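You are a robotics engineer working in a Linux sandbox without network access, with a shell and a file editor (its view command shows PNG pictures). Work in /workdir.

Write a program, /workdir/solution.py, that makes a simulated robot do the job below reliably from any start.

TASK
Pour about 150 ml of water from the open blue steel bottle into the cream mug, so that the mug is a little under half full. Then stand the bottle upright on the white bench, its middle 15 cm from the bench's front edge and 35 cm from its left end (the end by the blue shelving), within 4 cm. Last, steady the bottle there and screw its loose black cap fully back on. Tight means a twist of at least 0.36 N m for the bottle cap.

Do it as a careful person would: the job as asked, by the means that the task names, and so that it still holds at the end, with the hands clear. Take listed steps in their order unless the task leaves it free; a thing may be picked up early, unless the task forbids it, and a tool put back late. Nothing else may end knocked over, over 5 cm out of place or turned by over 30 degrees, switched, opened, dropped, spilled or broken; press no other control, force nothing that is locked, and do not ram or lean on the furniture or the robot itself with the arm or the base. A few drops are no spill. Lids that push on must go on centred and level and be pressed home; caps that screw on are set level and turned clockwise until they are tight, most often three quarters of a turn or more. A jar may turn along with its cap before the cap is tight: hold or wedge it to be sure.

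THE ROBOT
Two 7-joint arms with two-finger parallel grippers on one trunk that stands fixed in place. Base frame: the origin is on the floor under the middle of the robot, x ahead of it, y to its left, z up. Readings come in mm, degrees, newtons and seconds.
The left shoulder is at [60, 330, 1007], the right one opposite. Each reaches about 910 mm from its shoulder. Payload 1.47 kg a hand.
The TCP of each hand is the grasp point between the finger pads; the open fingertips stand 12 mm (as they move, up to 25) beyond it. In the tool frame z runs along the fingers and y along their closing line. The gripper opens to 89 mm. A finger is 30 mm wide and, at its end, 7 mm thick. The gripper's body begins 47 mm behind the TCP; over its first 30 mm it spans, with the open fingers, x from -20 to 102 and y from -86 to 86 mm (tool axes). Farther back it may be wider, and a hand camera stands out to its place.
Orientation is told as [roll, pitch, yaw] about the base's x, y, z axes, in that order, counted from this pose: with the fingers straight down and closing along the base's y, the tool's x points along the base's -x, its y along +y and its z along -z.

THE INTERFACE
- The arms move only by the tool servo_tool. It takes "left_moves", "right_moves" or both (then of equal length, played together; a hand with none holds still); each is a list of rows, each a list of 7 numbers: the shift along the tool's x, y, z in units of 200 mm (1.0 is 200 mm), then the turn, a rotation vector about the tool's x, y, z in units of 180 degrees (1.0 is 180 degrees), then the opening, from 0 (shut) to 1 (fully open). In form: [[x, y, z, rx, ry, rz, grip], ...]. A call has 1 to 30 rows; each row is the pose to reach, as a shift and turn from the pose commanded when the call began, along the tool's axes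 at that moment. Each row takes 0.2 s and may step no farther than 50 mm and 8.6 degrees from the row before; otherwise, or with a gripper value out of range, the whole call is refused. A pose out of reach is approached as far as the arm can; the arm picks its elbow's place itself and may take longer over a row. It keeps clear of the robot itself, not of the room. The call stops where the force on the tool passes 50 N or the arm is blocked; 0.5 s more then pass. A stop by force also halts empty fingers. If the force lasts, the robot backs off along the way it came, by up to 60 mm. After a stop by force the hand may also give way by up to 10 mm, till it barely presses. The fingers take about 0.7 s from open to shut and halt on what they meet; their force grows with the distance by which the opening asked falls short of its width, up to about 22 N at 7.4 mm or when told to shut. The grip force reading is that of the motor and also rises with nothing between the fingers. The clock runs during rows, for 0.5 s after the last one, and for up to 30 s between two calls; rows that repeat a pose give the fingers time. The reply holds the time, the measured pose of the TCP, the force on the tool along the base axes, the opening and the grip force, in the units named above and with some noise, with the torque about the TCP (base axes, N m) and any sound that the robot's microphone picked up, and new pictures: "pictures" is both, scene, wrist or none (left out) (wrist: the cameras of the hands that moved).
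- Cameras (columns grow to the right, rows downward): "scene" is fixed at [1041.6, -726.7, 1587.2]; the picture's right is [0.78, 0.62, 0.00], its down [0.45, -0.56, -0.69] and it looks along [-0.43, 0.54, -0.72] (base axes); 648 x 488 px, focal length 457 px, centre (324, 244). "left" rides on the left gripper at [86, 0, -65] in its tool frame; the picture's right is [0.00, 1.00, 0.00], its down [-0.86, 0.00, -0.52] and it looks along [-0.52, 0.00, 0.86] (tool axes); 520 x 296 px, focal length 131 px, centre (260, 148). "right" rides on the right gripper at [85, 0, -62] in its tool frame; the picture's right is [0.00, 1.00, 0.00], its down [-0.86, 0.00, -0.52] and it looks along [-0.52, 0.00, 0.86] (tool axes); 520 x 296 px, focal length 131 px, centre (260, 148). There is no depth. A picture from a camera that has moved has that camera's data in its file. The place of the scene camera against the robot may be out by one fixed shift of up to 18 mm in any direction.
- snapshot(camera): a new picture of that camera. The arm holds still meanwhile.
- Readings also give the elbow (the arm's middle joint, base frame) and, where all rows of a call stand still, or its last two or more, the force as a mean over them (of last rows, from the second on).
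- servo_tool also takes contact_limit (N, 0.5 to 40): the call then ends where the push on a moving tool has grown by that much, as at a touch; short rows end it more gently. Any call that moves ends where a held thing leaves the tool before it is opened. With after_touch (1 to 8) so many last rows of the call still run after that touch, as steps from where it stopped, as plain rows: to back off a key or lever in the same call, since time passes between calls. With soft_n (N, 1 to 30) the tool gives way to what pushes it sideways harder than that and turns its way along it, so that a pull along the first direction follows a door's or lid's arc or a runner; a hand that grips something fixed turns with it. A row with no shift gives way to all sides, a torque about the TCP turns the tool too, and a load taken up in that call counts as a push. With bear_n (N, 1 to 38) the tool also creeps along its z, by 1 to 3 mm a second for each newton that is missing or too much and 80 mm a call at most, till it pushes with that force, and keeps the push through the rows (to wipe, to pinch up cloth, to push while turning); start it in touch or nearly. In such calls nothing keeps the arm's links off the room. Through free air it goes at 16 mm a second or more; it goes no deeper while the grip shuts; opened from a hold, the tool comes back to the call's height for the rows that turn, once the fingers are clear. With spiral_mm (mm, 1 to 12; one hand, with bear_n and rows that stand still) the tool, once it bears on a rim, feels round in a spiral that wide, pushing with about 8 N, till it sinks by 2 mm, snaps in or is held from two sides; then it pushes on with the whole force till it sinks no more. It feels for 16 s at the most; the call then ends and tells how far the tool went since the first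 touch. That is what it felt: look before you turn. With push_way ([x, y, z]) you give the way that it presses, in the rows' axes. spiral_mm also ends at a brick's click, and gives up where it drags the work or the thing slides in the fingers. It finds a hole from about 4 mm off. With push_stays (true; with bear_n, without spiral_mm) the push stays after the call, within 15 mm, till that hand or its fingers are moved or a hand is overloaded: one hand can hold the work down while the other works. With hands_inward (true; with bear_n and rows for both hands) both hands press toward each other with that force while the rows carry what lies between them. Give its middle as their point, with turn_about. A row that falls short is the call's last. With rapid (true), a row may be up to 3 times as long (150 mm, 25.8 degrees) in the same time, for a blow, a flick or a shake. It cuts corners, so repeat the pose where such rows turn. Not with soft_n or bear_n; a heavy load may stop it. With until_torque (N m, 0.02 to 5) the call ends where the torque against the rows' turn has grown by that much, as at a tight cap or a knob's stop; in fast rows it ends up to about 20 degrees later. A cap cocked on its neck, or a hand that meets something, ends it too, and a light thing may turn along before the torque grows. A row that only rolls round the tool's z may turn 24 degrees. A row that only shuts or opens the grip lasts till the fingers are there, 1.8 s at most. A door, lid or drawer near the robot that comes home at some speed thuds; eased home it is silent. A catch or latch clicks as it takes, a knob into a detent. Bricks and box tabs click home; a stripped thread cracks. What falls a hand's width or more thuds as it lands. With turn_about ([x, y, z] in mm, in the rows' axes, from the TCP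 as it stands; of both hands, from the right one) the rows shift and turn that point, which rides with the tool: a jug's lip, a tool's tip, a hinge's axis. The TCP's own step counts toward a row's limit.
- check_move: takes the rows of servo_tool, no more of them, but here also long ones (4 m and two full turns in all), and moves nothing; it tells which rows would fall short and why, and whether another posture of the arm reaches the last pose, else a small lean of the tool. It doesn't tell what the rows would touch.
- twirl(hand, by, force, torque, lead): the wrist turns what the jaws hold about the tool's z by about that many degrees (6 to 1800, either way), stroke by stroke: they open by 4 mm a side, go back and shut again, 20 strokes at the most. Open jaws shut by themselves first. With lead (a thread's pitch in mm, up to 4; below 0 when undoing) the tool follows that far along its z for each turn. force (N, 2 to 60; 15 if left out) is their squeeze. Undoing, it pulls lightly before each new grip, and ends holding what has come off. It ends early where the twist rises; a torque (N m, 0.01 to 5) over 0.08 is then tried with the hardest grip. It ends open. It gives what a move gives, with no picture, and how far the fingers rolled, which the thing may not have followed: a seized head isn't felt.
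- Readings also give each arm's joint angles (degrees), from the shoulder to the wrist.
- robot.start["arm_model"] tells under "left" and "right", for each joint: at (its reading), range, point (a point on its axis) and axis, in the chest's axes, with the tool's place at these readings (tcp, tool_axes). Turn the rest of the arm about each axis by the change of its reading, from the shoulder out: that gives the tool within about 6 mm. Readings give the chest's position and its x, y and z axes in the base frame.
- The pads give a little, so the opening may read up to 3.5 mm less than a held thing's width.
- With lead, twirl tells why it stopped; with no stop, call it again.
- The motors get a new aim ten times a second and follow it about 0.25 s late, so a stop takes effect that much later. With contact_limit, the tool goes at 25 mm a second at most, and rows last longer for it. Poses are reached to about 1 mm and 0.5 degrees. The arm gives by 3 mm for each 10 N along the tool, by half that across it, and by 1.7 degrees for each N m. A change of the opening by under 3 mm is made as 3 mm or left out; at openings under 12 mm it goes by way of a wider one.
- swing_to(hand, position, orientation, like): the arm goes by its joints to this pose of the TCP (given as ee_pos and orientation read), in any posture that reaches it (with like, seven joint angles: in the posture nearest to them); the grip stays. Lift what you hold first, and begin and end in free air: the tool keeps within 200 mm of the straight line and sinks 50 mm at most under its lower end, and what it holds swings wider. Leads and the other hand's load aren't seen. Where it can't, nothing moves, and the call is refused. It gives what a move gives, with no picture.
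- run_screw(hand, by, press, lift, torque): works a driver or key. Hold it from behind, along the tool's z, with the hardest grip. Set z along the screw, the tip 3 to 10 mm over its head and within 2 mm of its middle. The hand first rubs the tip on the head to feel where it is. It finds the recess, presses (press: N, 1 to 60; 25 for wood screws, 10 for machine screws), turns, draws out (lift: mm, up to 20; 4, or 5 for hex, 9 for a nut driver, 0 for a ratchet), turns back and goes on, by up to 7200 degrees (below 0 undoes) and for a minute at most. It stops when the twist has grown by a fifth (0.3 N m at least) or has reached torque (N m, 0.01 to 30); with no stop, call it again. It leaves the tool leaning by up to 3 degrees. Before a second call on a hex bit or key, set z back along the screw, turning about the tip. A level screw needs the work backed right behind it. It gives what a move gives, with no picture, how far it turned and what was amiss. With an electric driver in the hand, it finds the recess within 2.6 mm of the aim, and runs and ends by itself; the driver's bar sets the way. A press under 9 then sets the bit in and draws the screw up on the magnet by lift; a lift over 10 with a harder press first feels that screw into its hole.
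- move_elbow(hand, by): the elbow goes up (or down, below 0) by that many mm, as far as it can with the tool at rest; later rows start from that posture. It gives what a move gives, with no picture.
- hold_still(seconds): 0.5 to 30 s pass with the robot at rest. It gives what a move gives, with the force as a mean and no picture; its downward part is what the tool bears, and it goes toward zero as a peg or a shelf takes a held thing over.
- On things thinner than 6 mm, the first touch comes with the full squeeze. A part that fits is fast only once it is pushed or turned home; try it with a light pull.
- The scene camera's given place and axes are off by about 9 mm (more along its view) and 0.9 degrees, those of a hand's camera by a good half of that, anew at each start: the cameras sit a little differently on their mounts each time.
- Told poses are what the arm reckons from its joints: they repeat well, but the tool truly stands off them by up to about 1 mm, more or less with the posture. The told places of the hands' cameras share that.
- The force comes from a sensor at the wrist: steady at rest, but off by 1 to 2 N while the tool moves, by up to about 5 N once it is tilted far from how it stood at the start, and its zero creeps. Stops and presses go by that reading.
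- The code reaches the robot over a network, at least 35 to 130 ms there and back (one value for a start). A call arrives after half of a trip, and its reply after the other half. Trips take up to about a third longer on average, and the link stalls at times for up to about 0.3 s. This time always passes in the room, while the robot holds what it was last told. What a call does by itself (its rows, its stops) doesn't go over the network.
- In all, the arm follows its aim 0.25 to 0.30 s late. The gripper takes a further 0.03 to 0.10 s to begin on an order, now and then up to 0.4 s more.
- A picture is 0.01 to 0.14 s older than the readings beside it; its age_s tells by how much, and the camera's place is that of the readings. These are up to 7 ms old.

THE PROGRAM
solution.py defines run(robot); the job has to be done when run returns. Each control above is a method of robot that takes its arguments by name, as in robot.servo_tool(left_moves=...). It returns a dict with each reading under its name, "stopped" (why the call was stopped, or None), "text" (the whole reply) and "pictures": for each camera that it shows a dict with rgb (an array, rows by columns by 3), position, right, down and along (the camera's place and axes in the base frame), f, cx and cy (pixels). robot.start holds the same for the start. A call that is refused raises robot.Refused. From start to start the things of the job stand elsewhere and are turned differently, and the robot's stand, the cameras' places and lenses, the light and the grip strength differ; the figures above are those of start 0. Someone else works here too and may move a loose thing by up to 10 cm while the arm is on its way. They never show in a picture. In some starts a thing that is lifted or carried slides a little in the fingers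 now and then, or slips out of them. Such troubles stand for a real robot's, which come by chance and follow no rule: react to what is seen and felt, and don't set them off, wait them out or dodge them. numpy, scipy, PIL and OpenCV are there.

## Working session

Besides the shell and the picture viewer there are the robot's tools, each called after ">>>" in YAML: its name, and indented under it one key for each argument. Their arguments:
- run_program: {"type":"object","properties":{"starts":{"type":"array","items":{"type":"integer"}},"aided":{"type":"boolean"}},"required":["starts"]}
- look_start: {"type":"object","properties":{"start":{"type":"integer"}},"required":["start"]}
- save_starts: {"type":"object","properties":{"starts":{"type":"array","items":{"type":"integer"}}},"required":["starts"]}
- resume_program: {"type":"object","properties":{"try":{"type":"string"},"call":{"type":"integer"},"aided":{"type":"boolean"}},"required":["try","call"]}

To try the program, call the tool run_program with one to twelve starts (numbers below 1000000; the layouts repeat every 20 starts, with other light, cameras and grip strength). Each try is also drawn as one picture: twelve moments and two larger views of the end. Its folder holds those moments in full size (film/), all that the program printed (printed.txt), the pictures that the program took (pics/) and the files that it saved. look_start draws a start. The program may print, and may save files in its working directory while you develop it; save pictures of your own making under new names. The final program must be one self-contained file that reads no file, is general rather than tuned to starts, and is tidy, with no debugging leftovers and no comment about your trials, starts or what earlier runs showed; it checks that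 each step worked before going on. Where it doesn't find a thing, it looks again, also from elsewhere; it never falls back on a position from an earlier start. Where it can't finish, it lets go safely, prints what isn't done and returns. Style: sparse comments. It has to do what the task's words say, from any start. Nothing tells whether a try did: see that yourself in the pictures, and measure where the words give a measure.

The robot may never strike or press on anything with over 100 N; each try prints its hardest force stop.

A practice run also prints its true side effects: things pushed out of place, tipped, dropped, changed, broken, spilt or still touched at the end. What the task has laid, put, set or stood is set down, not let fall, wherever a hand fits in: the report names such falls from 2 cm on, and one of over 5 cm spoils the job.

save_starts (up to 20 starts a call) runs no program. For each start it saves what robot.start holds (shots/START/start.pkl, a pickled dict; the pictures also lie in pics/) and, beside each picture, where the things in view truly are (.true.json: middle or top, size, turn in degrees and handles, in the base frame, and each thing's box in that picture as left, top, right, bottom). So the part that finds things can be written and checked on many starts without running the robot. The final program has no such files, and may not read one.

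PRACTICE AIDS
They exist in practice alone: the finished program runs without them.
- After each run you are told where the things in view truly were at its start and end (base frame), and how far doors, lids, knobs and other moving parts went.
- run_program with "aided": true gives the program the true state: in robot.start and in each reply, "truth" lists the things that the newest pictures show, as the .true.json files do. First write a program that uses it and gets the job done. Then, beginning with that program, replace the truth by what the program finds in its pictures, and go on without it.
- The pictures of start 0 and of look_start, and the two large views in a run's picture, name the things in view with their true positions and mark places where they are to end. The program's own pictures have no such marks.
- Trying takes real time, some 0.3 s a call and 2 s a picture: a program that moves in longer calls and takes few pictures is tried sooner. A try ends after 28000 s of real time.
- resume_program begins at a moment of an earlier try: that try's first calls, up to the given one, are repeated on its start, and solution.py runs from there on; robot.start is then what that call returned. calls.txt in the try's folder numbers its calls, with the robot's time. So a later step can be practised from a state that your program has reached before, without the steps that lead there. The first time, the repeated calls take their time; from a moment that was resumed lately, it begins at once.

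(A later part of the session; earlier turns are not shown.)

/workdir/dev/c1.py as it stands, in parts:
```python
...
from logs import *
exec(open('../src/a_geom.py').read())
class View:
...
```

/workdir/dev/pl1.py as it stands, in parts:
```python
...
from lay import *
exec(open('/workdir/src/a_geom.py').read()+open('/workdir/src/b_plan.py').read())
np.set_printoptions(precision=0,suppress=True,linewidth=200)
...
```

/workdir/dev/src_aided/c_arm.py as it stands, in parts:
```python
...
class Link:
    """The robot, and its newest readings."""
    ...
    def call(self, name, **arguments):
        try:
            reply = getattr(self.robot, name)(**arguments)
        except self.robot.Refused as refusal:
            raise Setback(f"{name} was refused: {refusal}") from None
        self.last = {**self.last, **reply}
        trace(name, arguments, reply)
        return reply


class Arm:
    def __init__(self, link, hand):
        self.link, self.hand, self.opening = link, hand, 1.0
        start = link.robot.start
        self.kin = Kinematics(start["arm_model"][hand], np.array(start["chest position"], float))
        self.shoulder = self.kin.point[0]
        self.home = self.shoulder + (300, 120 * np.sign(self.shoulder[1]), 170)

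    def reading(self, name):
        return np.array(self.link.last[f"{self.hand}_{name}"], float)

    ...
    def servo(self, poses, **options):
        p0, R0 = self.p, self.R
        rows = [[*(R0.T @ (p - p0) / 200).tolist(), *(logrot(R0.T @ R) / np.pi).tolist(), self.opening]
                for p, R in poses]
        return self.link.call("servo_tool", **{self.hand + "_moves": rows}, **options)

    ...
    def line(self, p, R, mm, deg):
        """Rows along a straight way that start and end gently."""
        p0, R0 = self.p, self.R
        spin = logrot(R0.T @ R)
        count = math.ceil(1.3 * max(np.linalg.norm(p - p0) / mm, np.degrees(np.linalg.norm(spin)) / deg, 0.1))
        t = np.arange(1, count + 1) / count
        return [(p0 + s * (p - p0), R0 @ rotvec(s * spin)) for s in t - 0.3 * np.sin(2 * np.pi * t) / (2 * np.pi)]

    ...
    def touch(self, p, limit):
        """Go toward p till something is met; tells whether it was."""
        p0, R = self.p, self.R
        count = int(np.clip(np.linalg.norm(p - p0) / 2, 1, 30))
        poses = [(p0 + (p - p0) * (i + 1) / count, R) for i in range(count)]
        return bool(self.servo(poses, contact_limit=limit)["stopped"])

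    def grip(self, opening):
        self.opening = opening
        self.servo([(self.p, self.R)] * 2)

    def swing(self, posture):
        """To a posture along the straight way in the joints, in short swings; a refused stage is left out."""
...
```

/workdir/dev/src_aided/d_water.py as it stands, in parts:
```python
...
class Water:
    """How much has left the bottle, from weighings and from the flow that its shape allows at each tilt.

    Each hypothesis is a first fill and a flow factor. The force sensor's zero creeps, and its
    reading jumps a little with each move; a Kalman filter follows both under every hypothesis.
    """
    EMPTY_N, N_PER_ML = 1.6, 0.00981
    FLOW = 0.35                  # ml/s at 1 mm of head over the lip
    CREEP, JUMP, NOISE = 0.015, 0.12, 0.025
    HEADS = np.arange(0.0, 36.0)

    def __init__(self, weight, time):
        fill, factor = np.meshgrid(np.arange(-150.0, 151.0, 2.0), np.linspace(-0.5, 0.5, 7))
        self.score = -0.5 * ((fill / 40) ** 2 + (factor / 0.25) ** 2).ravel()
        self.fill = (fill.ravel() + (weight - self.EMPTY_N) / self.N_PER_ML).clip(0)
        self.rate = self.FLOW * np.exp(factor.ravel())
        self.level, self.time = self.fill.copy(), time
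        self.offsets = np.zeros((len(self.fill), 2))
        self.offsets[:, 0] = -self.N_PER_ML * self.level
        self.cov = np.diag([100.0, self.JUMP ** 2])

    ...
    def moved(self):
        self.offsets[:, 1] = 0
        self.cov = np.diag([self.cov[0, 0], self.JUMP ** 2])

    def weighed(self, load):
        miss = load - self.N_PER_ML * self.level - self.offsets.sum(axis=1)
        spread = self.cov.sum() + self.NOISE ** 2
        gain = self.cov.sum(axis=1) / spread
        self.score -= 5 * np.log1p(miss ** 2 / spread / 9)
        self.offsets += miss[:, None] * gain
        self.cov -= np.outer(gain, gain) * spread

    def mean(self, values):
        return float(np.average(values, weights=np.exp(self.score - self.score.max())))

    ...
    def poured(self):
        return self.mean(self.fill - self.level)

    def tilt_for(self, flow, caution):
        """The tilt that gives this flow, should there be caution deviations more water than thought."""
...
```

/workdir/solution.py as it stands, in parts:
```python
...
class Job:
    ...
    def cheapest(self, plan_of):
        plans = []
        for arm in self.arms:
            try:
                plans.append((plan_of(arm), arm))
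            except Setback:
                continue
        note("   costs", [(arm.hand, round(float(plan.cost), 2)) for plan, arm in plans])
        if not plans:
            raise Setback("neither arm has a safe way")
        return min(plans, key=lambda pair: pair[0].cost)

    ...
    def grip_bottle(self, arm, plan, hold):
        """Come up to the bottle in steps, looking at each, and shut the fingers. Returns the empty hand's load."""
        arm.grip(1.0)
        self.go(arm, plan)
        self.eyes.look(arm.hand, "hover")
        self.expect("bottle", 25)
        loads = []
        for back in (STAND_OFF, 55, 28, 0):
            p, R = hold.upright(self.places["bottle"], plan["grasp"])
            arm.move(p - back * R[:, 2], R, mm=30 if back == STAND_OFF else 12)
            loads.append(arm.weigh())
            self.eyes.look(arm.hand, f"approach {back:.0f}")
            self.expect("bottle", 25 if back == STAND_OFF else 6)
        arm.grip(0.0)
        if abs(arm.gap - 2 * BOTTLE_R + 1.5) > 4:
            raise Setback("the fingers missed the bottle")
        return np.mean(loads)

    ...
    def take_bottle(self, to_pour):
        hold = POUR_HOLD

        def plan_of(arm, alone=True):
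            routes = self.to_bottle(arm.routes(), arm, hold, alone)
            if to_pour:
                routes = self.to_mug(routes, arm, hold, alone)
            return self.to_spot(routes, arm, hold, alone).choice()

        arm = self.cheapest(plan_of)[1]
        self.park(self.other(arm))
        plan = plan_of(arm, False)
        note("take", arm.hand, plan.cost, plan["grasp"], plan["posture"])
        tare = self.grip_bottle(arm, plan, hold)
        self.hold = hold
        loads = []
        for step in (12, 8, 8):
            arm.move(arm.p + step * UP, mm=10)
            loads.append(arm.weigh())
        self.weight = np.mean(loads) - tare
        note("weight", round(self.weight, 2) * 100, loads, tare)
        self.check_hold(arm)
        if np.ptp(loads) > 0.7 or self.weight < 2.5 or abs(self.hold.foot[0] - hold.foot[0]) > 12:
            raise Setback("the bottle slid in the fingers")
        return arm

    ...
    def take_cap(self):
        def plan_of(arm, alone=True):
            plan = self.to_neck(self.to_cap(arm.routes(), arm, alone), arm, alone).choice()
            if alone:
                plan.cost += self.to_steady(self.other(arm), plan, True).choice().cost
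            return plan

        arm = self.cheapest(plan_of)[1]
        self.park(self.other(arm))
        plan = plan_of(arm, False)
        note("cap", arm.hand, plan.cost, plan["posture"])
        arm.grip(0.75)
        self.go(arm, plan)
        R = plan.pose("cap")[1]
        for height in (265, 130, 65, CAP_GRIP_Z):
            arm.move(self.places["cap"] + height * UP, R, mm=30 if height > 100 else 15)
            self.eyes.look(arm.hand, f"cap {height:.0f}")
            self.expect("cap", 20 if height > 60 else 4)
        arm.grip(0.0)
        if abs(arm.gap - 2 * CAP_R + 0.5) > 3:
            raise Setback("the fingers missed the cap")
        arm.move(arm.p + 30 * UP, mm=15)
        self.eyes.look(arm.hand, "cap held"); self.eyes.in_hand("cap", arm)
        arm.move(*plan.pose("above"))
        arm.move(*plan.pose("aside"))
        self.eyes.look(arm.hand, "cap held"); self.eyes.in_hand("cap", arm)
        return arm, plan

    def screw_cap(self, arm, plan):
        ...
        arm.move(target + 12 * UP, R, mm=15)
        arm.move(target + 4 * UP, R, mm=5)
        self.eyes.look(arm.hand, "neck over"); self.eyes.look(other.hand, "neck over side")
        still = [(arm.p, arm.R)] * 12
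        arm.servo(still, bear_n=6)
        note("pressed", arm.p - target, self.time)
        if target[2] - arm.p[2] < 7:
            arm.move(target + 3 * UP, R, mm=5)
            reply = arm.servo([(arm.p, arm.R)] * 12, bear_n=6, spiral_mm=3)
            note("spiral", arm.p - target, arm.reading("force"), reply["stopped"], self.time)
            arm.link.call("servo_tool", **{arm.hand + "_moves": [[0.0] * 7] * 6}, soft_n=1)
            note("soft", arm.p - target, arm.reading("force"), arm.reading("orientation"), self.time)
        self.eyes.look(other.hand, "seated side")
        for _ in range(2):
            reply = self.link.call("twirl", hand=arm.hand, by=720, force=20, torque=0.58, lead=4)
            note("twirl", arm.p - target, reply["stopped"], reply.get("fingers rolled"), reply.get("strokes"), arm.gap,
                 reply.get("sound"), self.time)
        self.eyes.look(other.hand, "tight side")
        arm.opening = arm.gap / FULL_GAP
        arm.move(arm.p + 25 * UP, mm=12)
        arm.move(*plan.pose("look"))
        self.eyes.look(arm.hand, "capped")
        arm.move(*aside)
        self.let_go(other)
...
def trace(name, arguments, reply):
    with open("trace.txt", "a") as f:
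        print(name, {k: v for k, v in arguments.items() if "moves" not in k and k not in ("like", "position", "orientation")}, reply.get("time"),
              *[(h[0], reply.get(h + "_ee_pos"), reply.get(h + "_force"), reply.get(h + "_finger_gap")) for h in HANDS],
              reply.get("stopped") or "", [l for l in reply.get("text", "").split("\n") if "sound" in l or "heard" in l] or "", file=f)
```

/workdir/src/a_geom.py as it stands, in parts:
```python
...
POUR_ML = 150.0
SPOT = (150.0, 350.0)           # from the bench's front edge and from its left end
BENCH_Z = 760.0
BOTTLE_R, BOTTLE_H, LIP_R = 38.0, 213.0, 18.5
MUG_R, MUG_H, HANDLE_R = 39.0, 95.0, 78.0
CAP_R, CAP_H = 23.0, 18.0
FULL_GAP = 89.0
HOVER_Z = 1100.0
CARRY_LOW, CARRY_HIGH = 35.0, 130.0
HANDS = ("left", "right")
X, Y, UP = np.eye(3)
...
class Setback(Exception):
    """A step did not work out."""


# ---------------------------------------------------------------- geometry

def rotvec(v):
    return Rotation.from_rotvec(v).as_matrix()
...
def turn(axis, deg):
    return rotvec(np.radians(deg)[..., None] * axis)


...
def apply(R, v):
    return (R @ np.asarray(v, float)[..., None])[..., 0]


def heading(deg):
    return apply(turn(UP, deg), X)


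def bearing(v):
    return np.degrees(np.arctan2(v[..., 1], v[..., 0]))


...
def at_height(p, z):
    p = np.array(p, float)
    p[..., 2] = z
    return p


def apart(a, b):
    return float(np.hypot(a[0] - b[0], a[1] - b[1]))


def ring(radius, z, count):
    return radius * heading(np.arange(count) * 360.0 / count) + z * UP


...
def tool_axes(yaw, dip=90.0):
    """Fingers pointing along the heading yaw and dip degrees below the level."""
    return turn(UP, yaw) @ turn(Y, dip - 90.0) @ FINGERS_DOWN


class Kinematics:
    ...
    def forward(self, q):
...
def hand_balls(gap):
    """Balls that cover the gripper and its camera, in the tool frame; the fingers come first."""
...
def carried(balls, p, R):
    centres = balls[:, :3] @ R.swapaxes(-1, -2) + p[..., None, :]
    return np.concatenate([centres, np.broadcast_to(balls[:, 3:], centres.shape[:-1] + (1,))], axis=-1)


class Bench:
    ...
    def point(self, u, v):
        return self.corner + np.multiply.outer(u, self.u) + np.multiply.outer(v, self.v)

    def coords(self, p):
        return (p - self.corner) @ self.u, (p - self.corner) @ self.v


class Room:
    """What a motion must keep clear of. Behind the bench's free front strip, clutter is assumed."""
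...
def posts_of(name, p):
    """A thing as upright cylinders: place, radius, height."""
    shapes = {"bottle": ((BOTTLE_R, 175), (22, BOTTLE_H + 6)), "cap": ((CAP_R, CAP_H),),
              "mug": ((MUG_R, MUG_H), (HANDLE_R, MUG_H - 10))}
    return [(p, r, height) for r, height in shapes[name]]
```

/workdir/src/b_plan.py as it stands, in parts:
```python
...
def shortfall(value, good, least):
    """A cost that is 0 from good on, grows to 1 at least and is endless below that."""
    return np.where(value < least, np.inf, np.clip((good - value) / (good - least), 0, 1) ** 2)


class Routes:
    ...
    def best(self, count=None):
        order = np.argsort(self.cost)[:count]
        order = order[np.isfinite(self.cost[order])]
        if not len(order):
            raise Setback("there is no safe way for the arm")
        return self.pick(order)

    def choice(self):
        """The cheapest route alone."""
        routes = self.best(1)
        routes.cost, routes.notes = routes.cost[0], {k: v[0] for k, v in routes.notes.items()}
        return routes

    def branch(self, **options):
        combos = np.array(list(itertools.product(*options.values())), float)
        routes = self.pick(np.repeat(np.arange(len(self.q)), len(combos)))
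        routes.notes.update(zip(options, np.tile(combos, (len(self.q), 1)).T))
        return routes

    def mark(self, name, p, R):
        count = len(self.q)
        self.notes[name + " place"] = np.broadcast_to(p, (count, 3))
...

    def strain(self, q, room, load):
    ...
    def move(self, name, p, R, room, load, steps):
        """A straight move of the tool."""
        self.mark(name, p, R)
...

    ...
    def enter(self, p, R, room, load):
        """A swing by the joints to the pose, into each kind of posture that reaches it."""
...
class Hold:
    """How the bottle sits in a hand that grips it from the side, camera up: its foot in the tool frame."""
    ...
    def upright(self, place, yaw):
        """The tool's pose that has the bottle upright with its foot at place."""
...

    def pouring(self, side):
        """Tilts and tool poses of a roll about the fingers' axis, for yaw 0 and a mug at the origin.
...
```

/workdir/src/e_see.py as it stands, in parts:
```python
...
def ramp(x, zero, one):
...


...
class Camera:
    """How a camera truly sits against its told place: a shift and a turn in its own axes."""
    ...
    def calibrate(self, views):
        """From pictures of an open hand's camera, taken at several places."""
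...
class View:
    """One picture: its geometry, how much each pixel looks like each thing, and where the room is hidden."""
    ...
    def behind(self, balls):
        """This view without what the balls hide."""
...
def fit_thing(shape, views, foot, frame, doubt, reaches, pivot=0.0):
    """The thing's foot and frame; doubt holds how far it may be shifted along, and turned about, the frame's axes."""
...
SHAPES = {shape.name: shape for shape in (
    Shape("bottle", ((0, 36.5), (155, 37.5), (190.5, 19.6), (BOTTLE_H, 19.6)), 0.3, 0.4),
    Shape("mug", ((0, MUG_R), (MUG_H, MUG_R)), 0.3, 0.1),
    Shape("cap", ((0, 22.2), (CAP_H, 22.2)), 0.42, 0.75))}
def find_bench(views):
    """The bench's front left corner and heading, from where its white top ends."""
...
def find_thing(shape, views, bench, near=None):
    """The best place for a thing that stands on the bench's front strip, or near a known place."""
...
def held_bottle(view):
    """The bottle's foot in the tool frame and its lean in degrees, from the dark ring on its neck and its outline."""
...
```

```bash
cd /workdir/src; git init -q /workdir/src 2>/dev/null; rm -f e_truth.py; python3 - <<'E'
s=open('e_see.py').read()
s+='''

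def held_cap(view, foot, doubt):
    """The cap's lower middle in the tool frame, near where it was thought to be."""
    p, R = view.tool
    fit = fit_thing(SHAPES["cap"], [view], p + R @ foot, R @ np.diag([1, -1, -1]), (*doubt, 0.3, 1), (6, 3, 2))
    note("   held cap", (fit.foot - p) @ R, round(100 * fit.support))
    return (fit.foot - p) @ R if fit.support > 0.5 else foot


def find_neck(view, foot):
    """The middle of the bottle's mouth, in a picture from close above."""
    fit = fit_thing(SHAPES["bottle"], [view], foot, np.eye(3), (5, 5, 0.3, 0.4, 0.4), (6, 4, 3, 2, 1.5), 92)
    note("   neck", fit.x, round(100 * fit.support), round(100 * fit.seen))
    if fit.support < 0.3:
        raise Setback("the bottle's neck is not in sight")
    return fit.foot + BOTTLE_H * fit.frame[:, 2]


class Sight:
    """Where the bench is and where the things stand on it, kept up from the cameras."""

    def __init__(self, link, arms):
        self.link, self.arms = link, dict(zip(HANDS, arms))
        self.cameras = {"left": Camera(0.84), "right": Camera(0.84), "scene": Camera(1.0)}
        self.bench, self.places = None, {}

    def look(self, camera):
        picture = self.link.call("snapshot", camera=camera)["pictures"][camera]
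        balls, arm = np.vstack([arm.balls() for arm in self.arms.values()]), self.arms.get(camera)
        return View(picture, self.cameras[camera], balls, arm and (arm.p, arm.R))

    def find(self, name, views, near=None):
        for other, place in self.places.items():
            if other != name:
                views = [view.behind(SHAPES[other].balls(place)) for view in views]
        fit = find_thing(SHAPES[name], views, self.bench, near)
        note("   find", name, len(views), fit.foot, round(100 * fit.score), round(100 * fit.support), round(100 * fit.seen), fit.found)
        return fit

    def take_in(self, views, names):
        """Find the bench and the things afresh; returns the names of what is missing."""
        for hand in HANDS:
            camera = self.cameras[hand]
            own = [view for view in views if view.camera is camera]
            if not camera.calibrated and len(own) > 2:
                camera.calibrate(own)
        if not all(self.cameras[hand].calibrated for hand in HANDS):
            return ["bench"]
        bench, fit = find_bench(views)
        note("bench", bench.corner, bench.yaw, round(100 * fit.support), fit.doubt)
        if fit.support < 0.6 or fit.doubt[:2].max() > 4:
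            return ["bench"]
        self.bench, self.places = bench, {}
        for name in names:
            fit = self.find(name, views)
            if fit.found:
                self.places[name] = at_height(fit.foot, BENCH_Z)
        return [name for name in names if name not in self.places]

    def follow(self, name, view, within):
        """Bring a thing's place up to date; it must be in sight and not have moved far."""
        fit = self.find(name, [view], self.places[name])
        if not fit.found:
            raise Setback(f"the {name} is not in sight")
        shift, self.places[name] = apart(fit.foot, self.places[name]), at_height(fit.foot, BENCH_Z)
        if shift > within:
            raise Moved(f"the {name} has moved")

    def watch(self):
        """Check on the mug and the cap with the fixed camera, whose first sight of them calibrates it."""
        view = self.look("scene")
        fits = {name: self.find(name, [view], self.places[name]) for name in ("mug", "cap") if name in self.places}
        shifts = {name: at_height(fit.foot - self.places[name], 0) for name, fit in fits.items()
                  if fit.found and fit.score > 0.5 and fit.seen > 0.6}
        if not view.camera.calibrated:
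            if len(shifts) == 2 and apart(*shifts.values()) < 25:
                view.camera.mount[:3] -= np.mean(list(shifts.values()), axis=0) @ view.axes
                view.camera.calibrated = True
            return
        for name, shift in shifts.items():
            if np.linalg.norm(shift) > 20:
                self.places[name] = self.places[name] + shift
                raise Moved(f"the {name} has moved")
'''
open('e_see.py','w').write(s)

g=open('a_geom.py').read()
g=g.replace('''    """A step did not work out."""
''','''    """A step did not work out."""


class Moved(Setback):
    """A thing was seen at a new place, so the way to it has to be planned again."""
''')
open('a_geom.py','w').write(g)

c=open('c_arm.py').read()
c=c.replace("        trace(name, arguments, reply)\n","")
c=c.replace("self.link, self.hand, self.opening = link, hand, 1.0","self.link, self.hand, self.opening, self.holds = link, hand, 1.0, None")
c=c.replace("        self.home = self.shoulder + (300, 120 * np.sign(self.shoulder[1]), 170)\n","        self.home = self.shoulder + (300, 120 * np.sign(self.shoulder[1]), 170)\n        self.ahead = float(bearing(self.p - self.shoulder))\n")
open('c_arm.py','w').write(c)

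w=open('d_water.py').read()
w=w.replace('''The force sensor's zero creeps, and its
    reading jumps a little with each move; a Kalman filter follows both under every hypothesis.''','''The force sensor's zero creeps, jumps a
    little with each move and depends on the tilt; a Kalman filter follows that under every hypothesis.''')
w=w.replace("FLOW = 0.35 ","FLOW = 0.40 ")
w=w.replace("CREEP, JUMP, NOISE = 0.015, 0.12, 0.025","CREEP, JUMP, SLOPE, BEND, NOISE = 0.015, 0.12, 0.02, 0.0003, 0.025")
w=w.replace("(len(self.fill), 2))","(len(self.fill), 4))").replace("np.diag([100.0, self.JUMP ** 2])","np.diag([10.0, self.JUMP, self.SLOPE, self.BEND]) ** 2")
w=w.replace('''        self.offsets[:, 1] = 0
        self.cov = np.diag([self.cov[0, 0], self.JUMP ** 2])
''','''        self.offsets[:, 1] = self.cov[1] = self.cov[:, 1] = 0
        self.cov[1, 1] = self.JUMP ** 2
''')
w=w.replace('''    def weighed(self, load):
        miss = load - self.N_PER_ML * self.level - self.offsets.sum(axis=1)
        spread = self.cov.sum() + self.NOISE ** 2
        gain = self.cov.sum(axis=1) / spread
''','''    def weighed(self, load, tilt):
        terms = np.array([1, 1, tilt - 75, (tilt - 75) ** 2])
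        miss = load - self.N_PER_ML * self.level - self.offsets @ terms
        spread = terms @ self.cov @ terms + self.NOISE ** 2
        gain = self.cov @ terms / spread
''')
open('d_water.py','w').write(w)
E
cat > f_job.py <<'E'


# ---------------------------------------------------------------- the ways of the job

POUR_HOLD, STEADY_HOLD = Hold((-118, 0, 0)), Hold((-92, 0, 0))
STAND_OFF = 85.0
CAP_GRIP_Z, CAP_OPENING = 26.5, 0.75            # the TCP over the cap's lower edge; the fingers round the cap
OPEN_HAND = hand_balls(FULL_GAP)
CAP_HAND = np.vstack([hand_balls(CAP_OPENING * FULL_GAP), np.c_[ring(CAP_R - 8, 17, 6), np.full(6, 9.0)]])


class Ways:
    """Plans for one arm, among the things as they stand. With alone, the other arm is taken to be out of the way."""

    def __init__(self, sight, arm, other, alone=False):
        self.arm, self.other, self.bench, self.places = arm, other, sight.bench, sight.places
        self.balls = other.balls()[:1] if alone else other.balls()

    def room(self, *without):
        posts = [post for name, p in self.places.items() if name not in without for post in posts_of(name, p)]
        return Room(self.bench, posts, self.balls)

    def home(self):
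        routes = self.arm.routes().branch(yaw=range(0, 360, 45))
        return routes.enter(self.arm.home, tool_axes(routes["yaw"]), self.room(), OPEN_HAND)

    def tour(self, out):
        """Poses for pictures from several sides and heights, out along a heading from the shoulder."""
        centre = at_height(self.arm.shoulder + 470 * heading(out), HOVER_Z)
        stops = [((-20, 0, 60), 110, 100), ((30, 60, 0), 140, 125), ((30, -50, 50), 180, 135),
                 ((-10, -60, -10), 215, 105), ((20, 50, 20), 250, 115)]
        routes, room, poses = self.arm.routes(), self.room(), []
        for shift, yaw, dip in stops:
            pose = centre + turn(UP, out) @ shift, tool_axes(out + yaw, dip)
            with contextlib.suppress(Setback):
                if poses:
                    routes = routes.best().move("stop", *pose, room, OPEN_HAND, 4)
                else:
                    routes = routes.enter(*pose, room, OPEN_HAND)
                poses.append(pose)
        return routes, poses

    def to_bottle(self, hold):
        bottle, room = self.places["bottle"], self.room()
        routes = self.arm.routes().branch(grasp=bearing(bottle - self.arm.shoulder) + np.arange(-120, 121, 15))
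        p, R = hold.upright(bottle, routes["grasp"])
        routes = routes.enter(at_height(p - STAND_OFF * R[..., 2], HOVER_Z), R, room, OPEN_HAND)
        p, R = routes.pose("entry")
        routes = routes.move("before", at_height(p, BENCH_Z - hold.foot[0]), R, room, OPEN_HAND, 5)
        return routes.move("grasp", *hold.upright(bottle, routes["grasp"]), self.room("bottle"), OPEN_HAND, 2).best(60)

    def carry(self, routes, name, place, yaw, hold, steps):
        """The bottle up to one of two heights and across at that height, if possible low and over the bench."""
        room = self.room("bottle")
        routes.notes.update({name + " to": np.broadcast_to(place, (len(routes.q), 3)), name + " yaw": yaw})
        routes = routes.branch(height=(CARRY_LOW, CARRY_HIGH))
        inside = np.min(self.bench.coords(routes[name + " to"]), axis=0)
        routes.cost += 0.4 * (routes["height"] > CARRY_LOW) + 0.5 * ramp(inside, 45, 10)
        p, R, _, _ = routes.kin.forward(routes.q)
        foot = at_height(p + R @ hold.foot, BENCH_Z + routes["height"])
        routes = routes.move(name + " lift", *hold.upright(foot, bearing(R[..., 2])), room, hold.balls, 1)
        foot = at_height(routes[name + " to"], BENCH_Z + routes["height"])
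        return routes.move(name, *hold.upright(foot, routes[name + " yaw"]), room, hold.balls, steps)

    def to_mug(self, routes, hold):
        room, mug = self.room("bottle"), self.places["mug"]
        routes = routes.branch(side=(-1, 1), swivel=np.arange(-90, 91, 22.5))
        routes.notes["yaw"] = bearing(routes.kin.forward(routes.q)[1][..., 2]) + routes["swivel"]
        _, places, axes = (np.array(both) for both in zip(hold.pouring(-1), hold.pouring(1)))

        def pose(routes, roll):
            side, about = (routes["side"] > 0).astype(int), turn(UP, routes["yaw"])
            return mug + apply(about, places[side, roll]), about @ axes[side, roll]

        p, R = pose(routes, 0)
        routes = self.carry(routes, "beside", p + R @ hold.foot, routes["yaw"], hold, 7).best(400)
        routes = routes.move("ready", *pose(routes, 0), room, hold.balls, 1)
        routes.notes["upright"] = routes.q
        routes = routes.follow([pose(routes, roll) for roll in range(10, 101, 10)], room, hold.balls).best(40)
        routes.q = routes["upright"]
        return routes

    def to_stand(self, routes, hold, place):
        room = self.room("bottle")
        routes = routes.branch(stand=bearing(place - self.arm.shoulder) + np.arange(-90, 91, 15))
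        routes = self.carry(routes, "over", place, routes["stand"], hold, 9).best(80)
        routes = routes.move("down", *hold.upright(place, routes["stand"]), room, OPEN_HAND, 1)
        p, R = routes.pose("down")
        routes = routes.move("away", p - STAND_OFF * R[..., 2], R, room, OPEN_HAND, 2)
        p, R = routes.pose("away")
        return routes.move("up", at_height(p, HOVER_Z), R, room, OPEN_HAND, 4)

    def to_cap(self, place):
        """Down to the cap's place, and up again."""
        room, routes = self.room("cap"), self.arm.routes().branch(yaw=np.arange(-180, 180, 20))
        entry = at_height(place + 0.25 * (self.arm.shoulder - place), HOVER_Z)
        routes = routes.enter(entry, tool_axes(routes["yaw"]), room, CAP_HAND)
        routes = routes.move("above", place + 265 * UP, tool_axes(routes["yaw"]), room, CAP_HAND, 3)
        routes.notes["aloft"] = routes.q
        routes = routes.move("cap", place + (CAP_GRIP_Z + 15) * UP, tool_axes(routes["yaw"]), room, CAP_HAND, 6)
        routes.q = routes["aloft"]
        return routes.best(40)

    def aside(self, routes):
        """To where the cap waits while the other hand comes in: over the bench, on this arm's side of the spot."""
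        side = np.sign((self.arm.shoulder - self.other.shoulder) @ self.bench.v)
        routes = routes.branch(swivel=np.arange(-90, 91, 45), inside=(50, -60))
        routes.cost += 0.3 * (routes["inside"] < 0)
        place = at_height(self.bench.point(routes["inside"], SPOT[1] + 240 * side), HOVER_Z)
        R = turn(UP, routes["swivel"]) @ routes.kin.forward(routes.q)[1]
        return routes.move("aside", place, R, self.room("cap"), CAP_HAND, 8).best(40)

    def to_neck(self, routes):
        neck = self.places["bottle"] + BOTTLE_H * UP
        routes = routes.branch(swivel=np.arange(-120, 121, 20))
        routes.notes["yaw"] = bearing(-routes.kin.forward(routes.q)[1][..., 0]) + routes["swivel"]
        R = tool_axes(routes["yaw"])
        routes = routes.move("look", neck - R @ (50, 0, CAP_GRIP_Z + 20), R, self.room("cap"), CAP_HAND, 8)
        R = tool_axes(routes["yaw"])
        routes = routes.move("neck", neck + (CAP_GRIP_Z - 10) * UP, R, self.room("cap", "bottle"), CAP_HAND, 2)
        routes.cost += 0.3 * shortfall(175 - np.abs(routes.q[:, 6]), 110, 0)
        return routes

    def to_steady(self, capping):
        """To a low grip on the bottle that leaves room for the other arm in its capping posture."""
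        routes = self.to_bottle(STEADY_HOLD)
        routes.cost += routes.strain(routes.q, Room(self.bench, [], self.other.balls(capping.q[0])), OPEN_HAND)
        return routes


# ---------------------------------------------------------------- pouring

class Pour:
    """Tips the held bottle over the mug and weighs out the water."""

    def __init__(self, arm, plan, weight):
        self.arm, self.side, self.about = arm, plan["side"], turn(UP, plan["yaw"])
        self.water = Water(weight, self.time)
        self.tilts = self.places = self.axes = None

    @property
    def time(self):
        return self.arm.link.last["time"] - 0.25

    @property
    def tilt(self):
        return math.degrees(math.acos(min(self.arm.R[2, 0], 1.0)))

    def aim(self, hold, mug):
        self.tilts, places, axes = hold.pouring(self.side)
        self.places, self.axes = mug + places @ self.about.T, self.about @ axes

    def pose(self, tilt):
        at = np.interp(tilt, self.tilts, np.arange(len(self.tilts)))
        i = min(int(at), len(self.tilts) - 2)
        return (self.places[i] + (at - i) * (self.places[i + 1] - self.places[i]),
                self.axes[i] @ turn(UP, self.side * (at - i)))

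    def tip_to(self, tilt, pace=4.0):
        start = self.tilt
        steps = np.linspace(start, tilt, math.ceil(abs(tilt - start) / pace + 1e-6) + 1)[1:]
        try:
            self.arm.follow([self.pose(step) for step in steps])
        finally:
            self.water.run(self.time - 0.2 * len(steps), start)
            self.water.run(self.time, start, self.tilt)
            self.water.moved()
            note("POUR move", self.time, start, self.tilt, len(steps))

    def weigh(self):
        load = self.arm.weigh()
        self.water.run(self.time, self.tilt)
        self.water.weighed(load, self.tilt)
        note("POUR weigh", self.time, self.tilt, load, self.water.poured)

    def weigh_at(self, tilts):
        for tilt in tilts:
            self.tip_to(tilt, 3.0)
            self.weigh()

    def stream(self, wanted):
        """Keep up a thin stream till what is missing will run out while the bottle tips back."""
        water, settled = self.water, True
        for _ in range(60):
            flow, missing = water.mean(water.flow(self.tilt)), wanted - water.poured
            if missing < 0.9 * flow + 1 or self.tilt > 112:
                return
            step = water.tilt_for(np.clip(missing / 2.5, 5, 14), 1) - self.tilt
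            tip = step > 0.9 and (settled or flow < 2)
            if tip:
                self.tip_to(self.tilt + min(step, 3.5))
            settled = not tip
            self.weigh()

    def measure_out(self, wanted):
        """The bottle is weighed before and after at one tilt, where the sensor's offset is the same."""
        rest = max(self.water.tilt_for(0, 3) - 4, self.tilt)
        self.weigh_at(rest + np.array([-20, -10, -1, 0, -1, 0]))
        for _ in range(3):
            self.stream(wanted)
            self.tip_to(rest - 1)
            self.weigh_at(rest + np.array([0, -1, 0, -1]))
            if wanted - self.water.poured < 10:
                break


# ---------------------------------------------------------------- the job

class Job:
    def __init__(self, robot):
        self.link = Link(robot)
        self.arms = [Arm(self.link, hand) for hand in HANDS]
        self.sight = Sight(self.link, self.arms)
        self.hold, self.weight, self.cap_foot = None, None, None
        self.poured, self.filled, self.capped, self.oriented = 0.0, False, False, False

    @property
    def places(self):
        return self.sight.places

    @property
    def spot(self):
        return self.sight.bench.point(*SPOT)

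    @property
    def standing(self):
        return "bottle" in self.places and apart(self.places["bottle"], self.spot) < 33

    def other(self, arm):
        return self.arms[arm is self.arms[0]]

    def holding(self, name):
        return next((arm for arm in self.arms if arm.holds == name), None)

    def ways(self, arm, alone=False):
        return Ways(self.sight, arm, self.other(arm), alone)

    def choose_arm(self, plan_of):
        """The arm with the cheaper plan, and that plan once the other arm is parked."""
        costs = {}
        for arm in self.arms:
            with contextlib.suppress(Setback):
                costs[arm] = plan_of(self.ways(arm, alone=True)).cost
        note("   costs", [(arm.hand, round(float(cost), 2)) for arm, cost in costs.items()])
        if not costs:
            raise Setback("neither arm has a safe way")
        arm = min(costs, key=costs.get)
        self.park(self.other(arm))
        return arm, plan_of(self.ways(arm))

    def free_place(self, name, near):
        """The nearest place on the bench's front strip where a thing stands clear; the cap also keeps off the spot."""
        feet = self.sight.bench.point(*np.meshgrid(np.arange(60, 191, 5), np.arange(80, 1100, 5))).reshape(-1, 3)
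        others = [pair for pair in self.places.items() if pair[0] != name] + [("bottle", self.spot)] * (name == "cap")
        for p, radius, _ in (post for pair in others for post in posts_of(*pair)):
            feet = feet[np.linalg.norm(feet - p, axis=1) > radius + (80 if name == "cap" else BOTTLE_R + 14)]
        return feet[np.linalg.norm(feet - near, axis=1).argmin()]

    # ---- empty hands

    def go(self, arm, plan):
        arm.swing(plan["posture"])
        arm.move(*plan.pose("entry"))

    def park(self, arm):
        if apart(arm.p, arm.home) > 20:
            self.go(arm, self.ways(arm).home().choice())

    def let_go(self, arm):
        """Open the fingers and draw them off the bottle, or back from the cap."""
        level = abs(arm.R[2, 2]) < 0.5
        arm.holds = None
        arm.grip(1.0 if level else CAP_OPENING)
        if level and "bottle" in self.places:
            ahead = (self.places["bottle"] - arm.p) @ arm.R[:, 2]
            arm.move(arm.p - np.clip(STAND_OFF - ahead, 0, STAND_OFF) * arm.R[:, 2], mm=15)

    def withdraw(self, arm):
        if arm.p[2] < HOVER_Z - 20:
            self.let_go(arm)
            arm.move(at_height(arm.p, HOVER_Z))

    def survey(self):
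        names, views = ["bottle", "mug"] + ["cap"] * (not self.capped), []
        for offset in (0, 30, -30):
            for arm in self.arms:
                self.park(self.other(arm))
                if arm.opening < 1:
                    arm.grip(1.0)
                views.append(self.sight.look(arm.hand))
                routes, poses = self.ways(arm).tour(arm.ahead + offset)
                note("tour", arm.hand, len(poses))
                if poses:
                    arm.swing(routes.choice()["posture"])
                for pose in poses:
                    arm.move(*pose, mm=38, deg=6.5)
                    views.append(self.sight.look(arm.hand))
            missing = self.sight.take_in(views, names)
            if not missing:
                self.oriented = True
                return self.sight.watch()
        raise Setback(f"the {missing[0]} was not found")

    # ---- the bottle

    def grip_bottle(self, arm, plan, hold):
        """Come up to the bottle in steps, looking at each, and shut the fingers. Returns the empty hand's load."""
        arm.grip(1.0)
        self.go(arm, plan)
        self.sight.watch()
        self.sight.follow("bottle", self.sight.look(arm.hand), 20)
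        loads = []
        for back in (STAND_OFF, 55, 28, 0):
            p, R = hold.upright(self.places["bottle"], plan["grasp"])
            arm.move(p - back * R[:, 2], R, mm=30 if back == STAND_OFF else 12)
            loads.append(arm.weigh())
            if back:
                self.sight.follow("bottle", self.sight.look(arm.hand), 20 if back == STAND_OFF else 6)
        arm.grip(0.0)
        if not self.feels(arm, BOTTLE_R):
            raise Setback("the fingers missed the bottle")
        return np.mean(loads)

    @staticmethod
    def feels(arm, radius):
        return abs(arm.gap - 2 * radius + 1.5) < 4

    def take_bottle(self):
        self.empty_hands()
        if apart(self.places.get("cap", np.zeros(3)), self.spot) < 60:
            self.put_cap_down(self.take_cap(to_screw=False))
        place = self.free_place("bottle", self.spot)

        def plan_of(ways):
            routes = ways.to_bottle(POUR_HOLD)
            return ways.to_stand(routes if self.filled else ways.to_mug(routes, POUR_HOLD), POUR_HOLD, place).choice()

        arm, plan = self.choose_arm(plan_of)
        note("take", arm.hand, plan.cost, plan["grasp"], plan["posture"])
        tare = self.grip_bottle(arm, plan, POUR_HOLD)
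        arm.holds, self.hold = "bottle", POUR_HOLD
        del self.places["bottle"]
        loads = []
        for step in (12, 8, 8):
            arm.move(arm.p + step * UP, mm=10)
            loads.append(arm.weigh())
        self.weight = np.mean(loads) - tare
        note("weight", self.weight, loads, tare)
        self.check_hold(arm)
        if np.ptp(loads) > 0.8 or self.weight < 0.7 * Water.EMPTY_N:
            raise Setback("the bottle slid in the fingers")
        return arm

    def check_hold(self, arm):
        """See how the bottle sits in the fingers; returns the view past it."""
        view = self.sight.look(arm.hand)
        fit = held_bottle(view)
        note("   held", fit.grip_foot, fit.lean, round(100 * fit.score), round(100 * fit.support), fit.found, arm.gap)
        if fit.found:
            self.hold = Hold(fit.grip_foot)
        if not (fit.found and self.feels(arm, BOTTLE_R)):
            raise Setback("the bottle is not where the fingers took it")
        if np.linalg.norm(self.hold.foot - POUR_HOLD.foot) > 15 or fit.lean > 7:
            raise Setback("the bottle slid in the fingers")
        return view.behind(SHAPES["bottle"].balls(fit.foot, fit.frame))

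    def carry_bottle(self, arm, plan, name, careful=True):
        """Along a planned carry, with a look at the hold and at the other things after each stretch."""
        arm.move(*plan.pose(name + " lift"), mm=20, deg=4)
        rows = arm.line(*plan.pose(name), 20, 4)
        count = math.ceil(len(rows) / 12) if careful else 1
        for i in range(count):
            arm.move(*rows[(i + 1) * len(rows) // count - 1], mm=20, deg=4)
            if careful:
                self.check_hold(arm)
                self.sight.watch()

    def fill_mug(self, arm):
        ways = self.ways(arm)
        place = self.free_place("bottle", self.spot)
        plan = ways.to_stand(ways.to_mug(arm.routes(), self.hold), self.hold, place).choice()
        note("to mug", plan.cost, plan["side"], plan["yaw"], plan.pose("beside")[0])
        self.carry_bottle(arm, plan, "beside")
        pour = Pour(arm, plan, self.weight)
        pour.aim(self.hold, self.places["mug"])
        arm.move(*pour.pose(0), mm=20, deg=4)
        try:
            pour.tip_to(40)
            self.sight.follow("mug", self.check_hold(arm), 14)
            pour.aim(self.hold, self.places["mug"])
            pour.measure_out(POUR_ML - self.poured)
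            self.filled = True
        finally:
            pour.tip_to(0)
            self.poured += pour.water.poured
            self.weight -= pour.water.poured * Water.N_PER_ML
            self.filled |= self.poured > POUR_ML - 15
            note("poured", self.poured, "fill", pour.water.mean(pour.water.fill), "rate", pour.water.mean(pour.water.rate), self.link.last["time"])
        self.check_hold(arm)

    def stand_bottle(self, arm, place, careful=True):
        plan = self.ways(arm).to_stand(arm.routes(), self.hold, place).choice()
        note("to stand", plan.cost, plan["stand"], plan.pose("over")[0])
        self.carry_bottle(arm, plan, "over", careful)
        arm.move(*self.hold.upright(place + 20 * UP, plan["stand"]), mm=15)
        self.set_bottle_down(arm)

    def set_bottle_down(self, arm):
        """Straight down till the bench bears it; one that has slipped down already stays where it is."""
        foot = arm.p + arm.R @ self.hold.foot
        if self.feels(arm, BOTTLE_R) and not arm.touch(arm.p - max(foot[2] - BENCH_Z + 15, 15) * UP, 3):
            note("no touch")
        note("down", arm.p + arm.R @ self.hold.foot, arm.link.last["time"])
        self.places["bottle"] = at_height(foot, BENCH_Z)
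        self.let_go(arm)
        view = self.sight.look(arm.hand)
        arm.move(at_height(arm.p, HOVER_Z))
        self.sight.follow("bottle", view, 25)

    def put_bottle_down(self, arm):
        """At the nearest free place, or right where it is if it can't be carried."""
        foot = arm.p + arm.R @ self.hold.foot
        if self.feels(arm, BOTTLE_R) and foot[2] > BENCH_Z + 10:
            with contextlib.suppress(Setback):
                self.stand_bottle(arm, self.free_place("bottle", foot), careful=False)
        if arm.holds:
            self.set_bottle_down(arm)

    # ---- the cap

    def take_cap(self, to_screw=True):
        def plan_of(ways):
            routes = ways.to_cap(self.places["cap"])
            if not to_screw:
                return routes.choice()
            plan = ways.to_neck(ways.aside(routes)).choice()
            plan.cost += self.ways(ways.other, alone=True).to_steady(plan).choice().cost
            return plan

        arm, plan = self.choose_arm(plan_of)
        note("cap", arm.hand, plan.cost, plan["posture"])
        arm.grip(CAP_OPENING)
        self.go(arm, plan)
        R = plan.pose("cap")[1]
        for height, within in ((265, 20), (130, 12), (65, 5)):
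            arm.move(self.places["cap"] + height * UP, R, mm=30 if height > 100 else 15)
            self.sight.follow("cap", self.sight.look(arm.hand), within)
        arm.move(self.places["cap"] + CAP_GRIP_Z * UP, R, mm=12)
        arm.grip(0.0)
        if not self.feels(arm, CAP_R):
            raise Setback("the fingers missed the cap")
        arm.holds = "cap"
        del self.places["cap"]
        arm.move(arm.p + 30 * UP, mm=15)
        self.cap_foot = held_cap(self.sight.look(arm.hand), CAP_GRIP_Z * UP, (1.5, 0.3, 0.3))
        self.check_cap(arm)
        arm.move(*plan.pose("above"))
        if to_screw:
            arm.move(*plan.pose("aside"))
        self.check_cap(arm)
        return arm

    def check_cap(self, arm):
        if not self.feels(arm, CAP_R):
            arm.holds = None
            raise Setback("the cap has left the fingers")

    def put_cap_down(self, arm):
        place = self.free_place("cap", at_height(arm.p, BENCH_Z))
        self.park(self.other(arm))
        plan = self.ways(arm).to_cap(place).choice()
        self.go(arm, plan)
        arm.move(*plan.pose("above"))
        arm.move(plan.pose("cap")[0] + 5 * UP)
        arm.touch(arm.p - 30 * UP, 3)
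        self.places["cap"] = place
        self.withdraw(arm)

    def seat_cap(self, arm, plan, spiral):
        """Set the cap level on the neck, feeling for it if it lands on the rim; tells whether it went on."""
        arm.move(*plan.pose("look"))
        self.check_cap(arm)
        view, R = self.sight.look(arm.hand), arm.R
        self.cap_foot = held_cap(view, self.cap_foot, (0.3, 0.3, 3))
        cap = np.c_[arm.p + (self.cap_foot + ring(11, -9, 8)) @ R.T, np.full(8, 16.0)]
        rim = find_neck(view.behind(cap), self.places["bottle"]) - R @ self.cap_foot
        arm.move(rim + 15 * UP, R, mm=15)
        for feel in ({}, {"spiral_mm": spiral}):
            arm.move(rim + 4 * UP, R, mm=5)
            reply = arm.servo([(arm.p, arm.R)] * 12, bear_n=6, **feel)
            note("pressed", feel, (arm.p - rim) @ R, arm.reading("force"), reply["stopped"], arm.link.last["time"])
            if rim[2] - arm.p[2] > 6.5:
                return True
        arm.move(arm.p + 20 * UP, mm=10)
        return False

    def tighten_cap(self, arm):
        """Tight means the torque is reached after the cap has run down its thread."""
        rolled, top = 0.0, arm.p[2]
        for _ in range(3):
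            reply = self.link.call("twirl", hand=arm.hand, by=720, force=20, torque=TWIST, lead=4)
            rolled += abs(reply["fingers rolled"])
            note("twirl", top - arm.p[2], reply["stopped"], reply["fingers rolled"], arm.gap, reply.get("sound"), arm.link.last["time"])
            if reply["stopped"]:
                break
        arm.holds, arm.opening = None, arm.gap / FULL_GAP
        return "torque" in (reply["stopped"] or "") and rolled > 150

    def unscrew_cap(self, arm):
        self.link.call("twirl", hand=arm.hand, by=-540, force=20, lead=-4)
        arm.holds = "cap"
        arm.grip(0.0)
        self.lift_cap(arm, arm.p[2] + 25)
        self.check_cap(arm)

    def lift_cap(self, arm, height):
        """Up from the neck; a cap that the thread holds is left there."""
        if arm.touch(arm.p + 20 * UP, 12):
            self.let_go(arm)
        arm.move(at_height(arm.p, height), mm=15)

    def screw_cap(self, arm):
        steady, waiting = self.other(arm), (arm.p, arm.R)
        plan = self.ways(steady).to_steady(self.ways(arm, alone=True).to_neck(arm.routes()).choice()).choice()
        note("steady", plan.cost, plan["grasp"], plan["posture"])
        self.grip_bottle(steady, plan, STEADY_HOLD)
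        if not self.standing:
            raise Moved("the bottle has moved")
        plan = self.ways(arm).to_neck(arm.routes()).choice()
        note("neck", plan.cost, plan["yaw"], plan.q)
        for spiral in (4, 6, 8):
            if self.seat_cap(arm, plan, spiral):
                self.capped = self.tighten_cap(arm)
                if self.capped:
                    break
                self.unscrew_cap(arm)
        else:
            raise Setback("the cap does not go on")
        arm.move(arm.p + 30 * UP, mm=12)
        arm.move(*plan.pose("look"))
        arm.move(*waiting)
        self.let_go(steady)
        view = self.sight.look(steady.hand)
        self.withdraw(steady)
        self.sight.follow("bottle", view, 25)

    # ---- the whole

    def empty_hands(self):
        """Set down what is held, and bring both hands up clear of the bench."""
        for arm in sorted(self.arms, key=lambda arm: -arm.p[2]):
            if arm.holds == "bottle":
                self.put_bottle_down(arm)
            elif arm.holds == "cap" and arm.p[2] < HOVER_Z - 20:
                self.lift_cap(arm, HOVER_Z)
            self.withdraw(arm)
        if self.holding("cap"):
            self.put_cap_down(self.holding("cap"))

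    def work(self):
        """Do what is left of the job, from whatever state it is in."""
        if not self.oriented:
            self.empty_hands()
            self.survey()
        for arm in self.arms:
            if not arm.holds:
                self.withdraw(arm)
        if not (self.filled and self.standing):
            arm = self.holding("bottle") or self.take_bottle()
            if not self.filled:
                self.fill_mug(arm)
            place = self.free_place("bottle", self.spot)
            if apart(place, self.spot) > 25:
                raise Setback("the bottle's spot is taken")
            self.stand_bottle(arm, place)
        if self.standing and not self.capped:
            self.screw_cap(self.holding("cap") or self.take_cap())
        if not self.standing:
            raise Moved("the bottle is off its spot")

    def undone(self):
        steps = {f"pouring {POUR_ML:.0f} ml ({self.poured:.0f} ml are in the mug)": self.poured > POUR_ML - 25,
                 "standing the bottle on its spot": self.standing, "screwing the cap on": self.capped}
        return [step for step, done in steps.items() if not done]


def run(robot):
    job = Job(robot)
    for _ in range(8):
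        try:
            job.work()
            break
        except Setback as setback:
            print(f"Setback: {setback}.")
            note("SETBACK", setback, job.link.last["time"])
            job.oriented &= isinstance(setback, Moved)
    for _ in range(2):
        with contextlib.suppress(Setback):
            job.empty_hands()
    undone = job.undone()
    print("Not done: " + "; ".join(undone) + "." if undone else f"Done: about {job.poured:.0f} ml poured.")
    note("END", job)
E
python3 - <<'E'
g=open('/workdir/src/a_geom.py').read()
g=g.replace("BENCH_Z = 760.0\n","TWIST = 0.58                    # N m at the wrist; well over what counts as tight\nBENCH_Z = 760.0\n")
open('/workdir/src/a_geom.py','w').write(g)
E
cat > z_dev.py <<'E'


# ---------------------------------------------------------------- development only
import pickle, sys
LOG = {"truth": {}}


def note(*words):
    if words[0] == "END":
        return peek(words[1])
    with open("pour.txt" if str(words[0]).startswith("POUR") else "notes.txt", "a") as f:
        print(*[np.round(w, 2) if isinstance(w, (np.ndarray, float)) else w for w in words], file=f)


def traced(call):
    def wrapper(self, name, **arguments):
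        reply = call(self, name, **arguments)
        for t in reply.get("truth", []):
            LOG["truth"][t["name"]] = t
        with open("trace.txt", "a") as f:
            print(name, {k: v for k, v in arguments.items() if "moves" not in k and k not in ("like", "position", "orientation")}, reply.get("time"),
                  *[(h[0], reply.get(h + "_ee_pos"), reply.get(h + "_force"), reply.get(h + "_finger_gap")) for h in HANDS],
                  reply.get("stopped") or "", [l for l in reply.get("text", "").split("\n") if "sound" in l or "heard" in l] or "", file=f)
        if name == "snapshot":
            sight = sys._getframe(1).f_locals.get("self")
            entry = dict(tag=sys._getframe(2).f_code.co_name, pictures=reply["pictures"], truth=reply.get("truth", []), known=dict(LOG["truth"]),
                         mounts={k: c.mount.copy() for k, c in sight.cameras.items()}, places=dict(sight.places),
                         state={k: v for k, v in self.last.items() if k not in ("pictures", "truth", "text")})
            with open("log.pkl", "ab") as f:
                pickle.dump(entry, f)
        return reply
    return wrapper


Link.call = traced(Link.call)


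def peek(job):
    if not PEEK or "mug" not in job.places:
        return
    mug = job.places["mug"]
    def plan_of(ways):
        routes = ways.arm.routes().branch(yaw=range(0, 360, 30))
        R = tool_axes(routes["yaw"], 100)
        p = mug + 215 * UP - 40 * heading(routes["yaw"]) * -1 - R @ (86, 0, -65)
        routes.mark("peek", p, R)
        routes = routes.enter(at_height(p, HOVER_Z), R, ways.room(), OPEN_HAND)
        return routes.move("peek", *routes.pose("peek"), ways.room(), OPEN_HAND, 4).choice()
    with contextlib.suppress(Setback):
        arm, plan = job.choose_arm(plan_of)
        job.go(arm, plan)
        arm.move(*plan.pose("peek"))
        job.sight.look(arm.hand)
        arm.move(*plan.pose("entry"))


PEEK = True
E
cat > mk.sh <<'E'
#!/bin/bash
# mk.sh dev | final
cd /workdir/src
if [ "$1" = final ]; then cat a_geom.py b_plan.py c_arm.py d_water.py e_see.py f_job.py | grep -v '^\s*note(' > ../solution.py
else cat a_geom.py b_plan.py c_arm.py d_water.py e_see.py f_job.py z_dev.py > ../solution.py; fi
E
./mk.sh dev; python3 -c "exec(open('/workdir/solution.py').read())"; git add -A; git commit -qm "unaided first" ; cat /workdir/dev/lay.py /workdir/dev/logs.py
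```

```text
import pickle,json,glob,numpy as np
def load(i):
    s=pickle.load(open(f'/workdir/shots/{i}/start.pkl','rb'))
    T={}
    for f in sorted(glob.glob(f'/workdir/shots/{i}/pics/*.true.json')):
        for t in json.load(open(f))['things']: T[t['name']]=t
    if 'bottle cap' not in T:
        c,u,v=bench(T); T['bottle cap']={'centre':list(c+70*u+450*v+[0,0,9])}
    return s,T
def bench(T):
    b=T['white bench front']; a=np.radians(b['yaw']); v=np.array([np.cos(a),np.sin(a),0]); u=np.array([-v[1],v[0],0])
    c=np.array(b['top'])-135*u-570*v
    return c,u,v
if __name__=='__main__':
  for i in range(20):
    s,T=load(i); c,u,v=bench(T)
    print(i,'corner',c[:2].round(),'goal',(c+150*u+350*v)[:2].round(),'bottle',T['steel water bottle']['centre'][:2],'mug',T['mug']['centre'][:2],T['mug']['yaw'],'cap',T['bottle cap']['centre'][:2],'L',s['left_ee_pos'],'R',s['right_ee_pos'], s['chest position'])
import pickle
def readlog(d):
    out=[]
    with open(f'{d}/log.pkl','rb') as f:
        while True:
            try: out.append(pickle.load(f))
            except EOFError: return out
import glob,numpy as np,cv2
def runs(pat='0*'):
    return sorted(d[:-8] for d in glob.glob(f'/workdir/runs/{pat}_start*/log.pkl'))
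def sheet(ims,cols,scale=1.0,out='/tmp/v.png'):
    h=max(i.shape[0] for i in ims); w=max(i.shape[1] for i in ims)
    rows=(len(ims)+cols-1)//cols; S=np.zeros((rows*h,cols*w,3),np.uint8)
    for k,i in enumerate(ims): S[k//cols*h:k//cols*h+i.shape[0],k%cols*w:k%cols*w+i.shape[1]]=i
    cv2.imwrite(out,cv2.resize(S[...,::-1],None,fx=scale,fy=scale,interpolation=cv2.INTER_CUBIC if scale>1 else cv2.INTER_AREA))bash: git: command not found
bash: git: command not found
```

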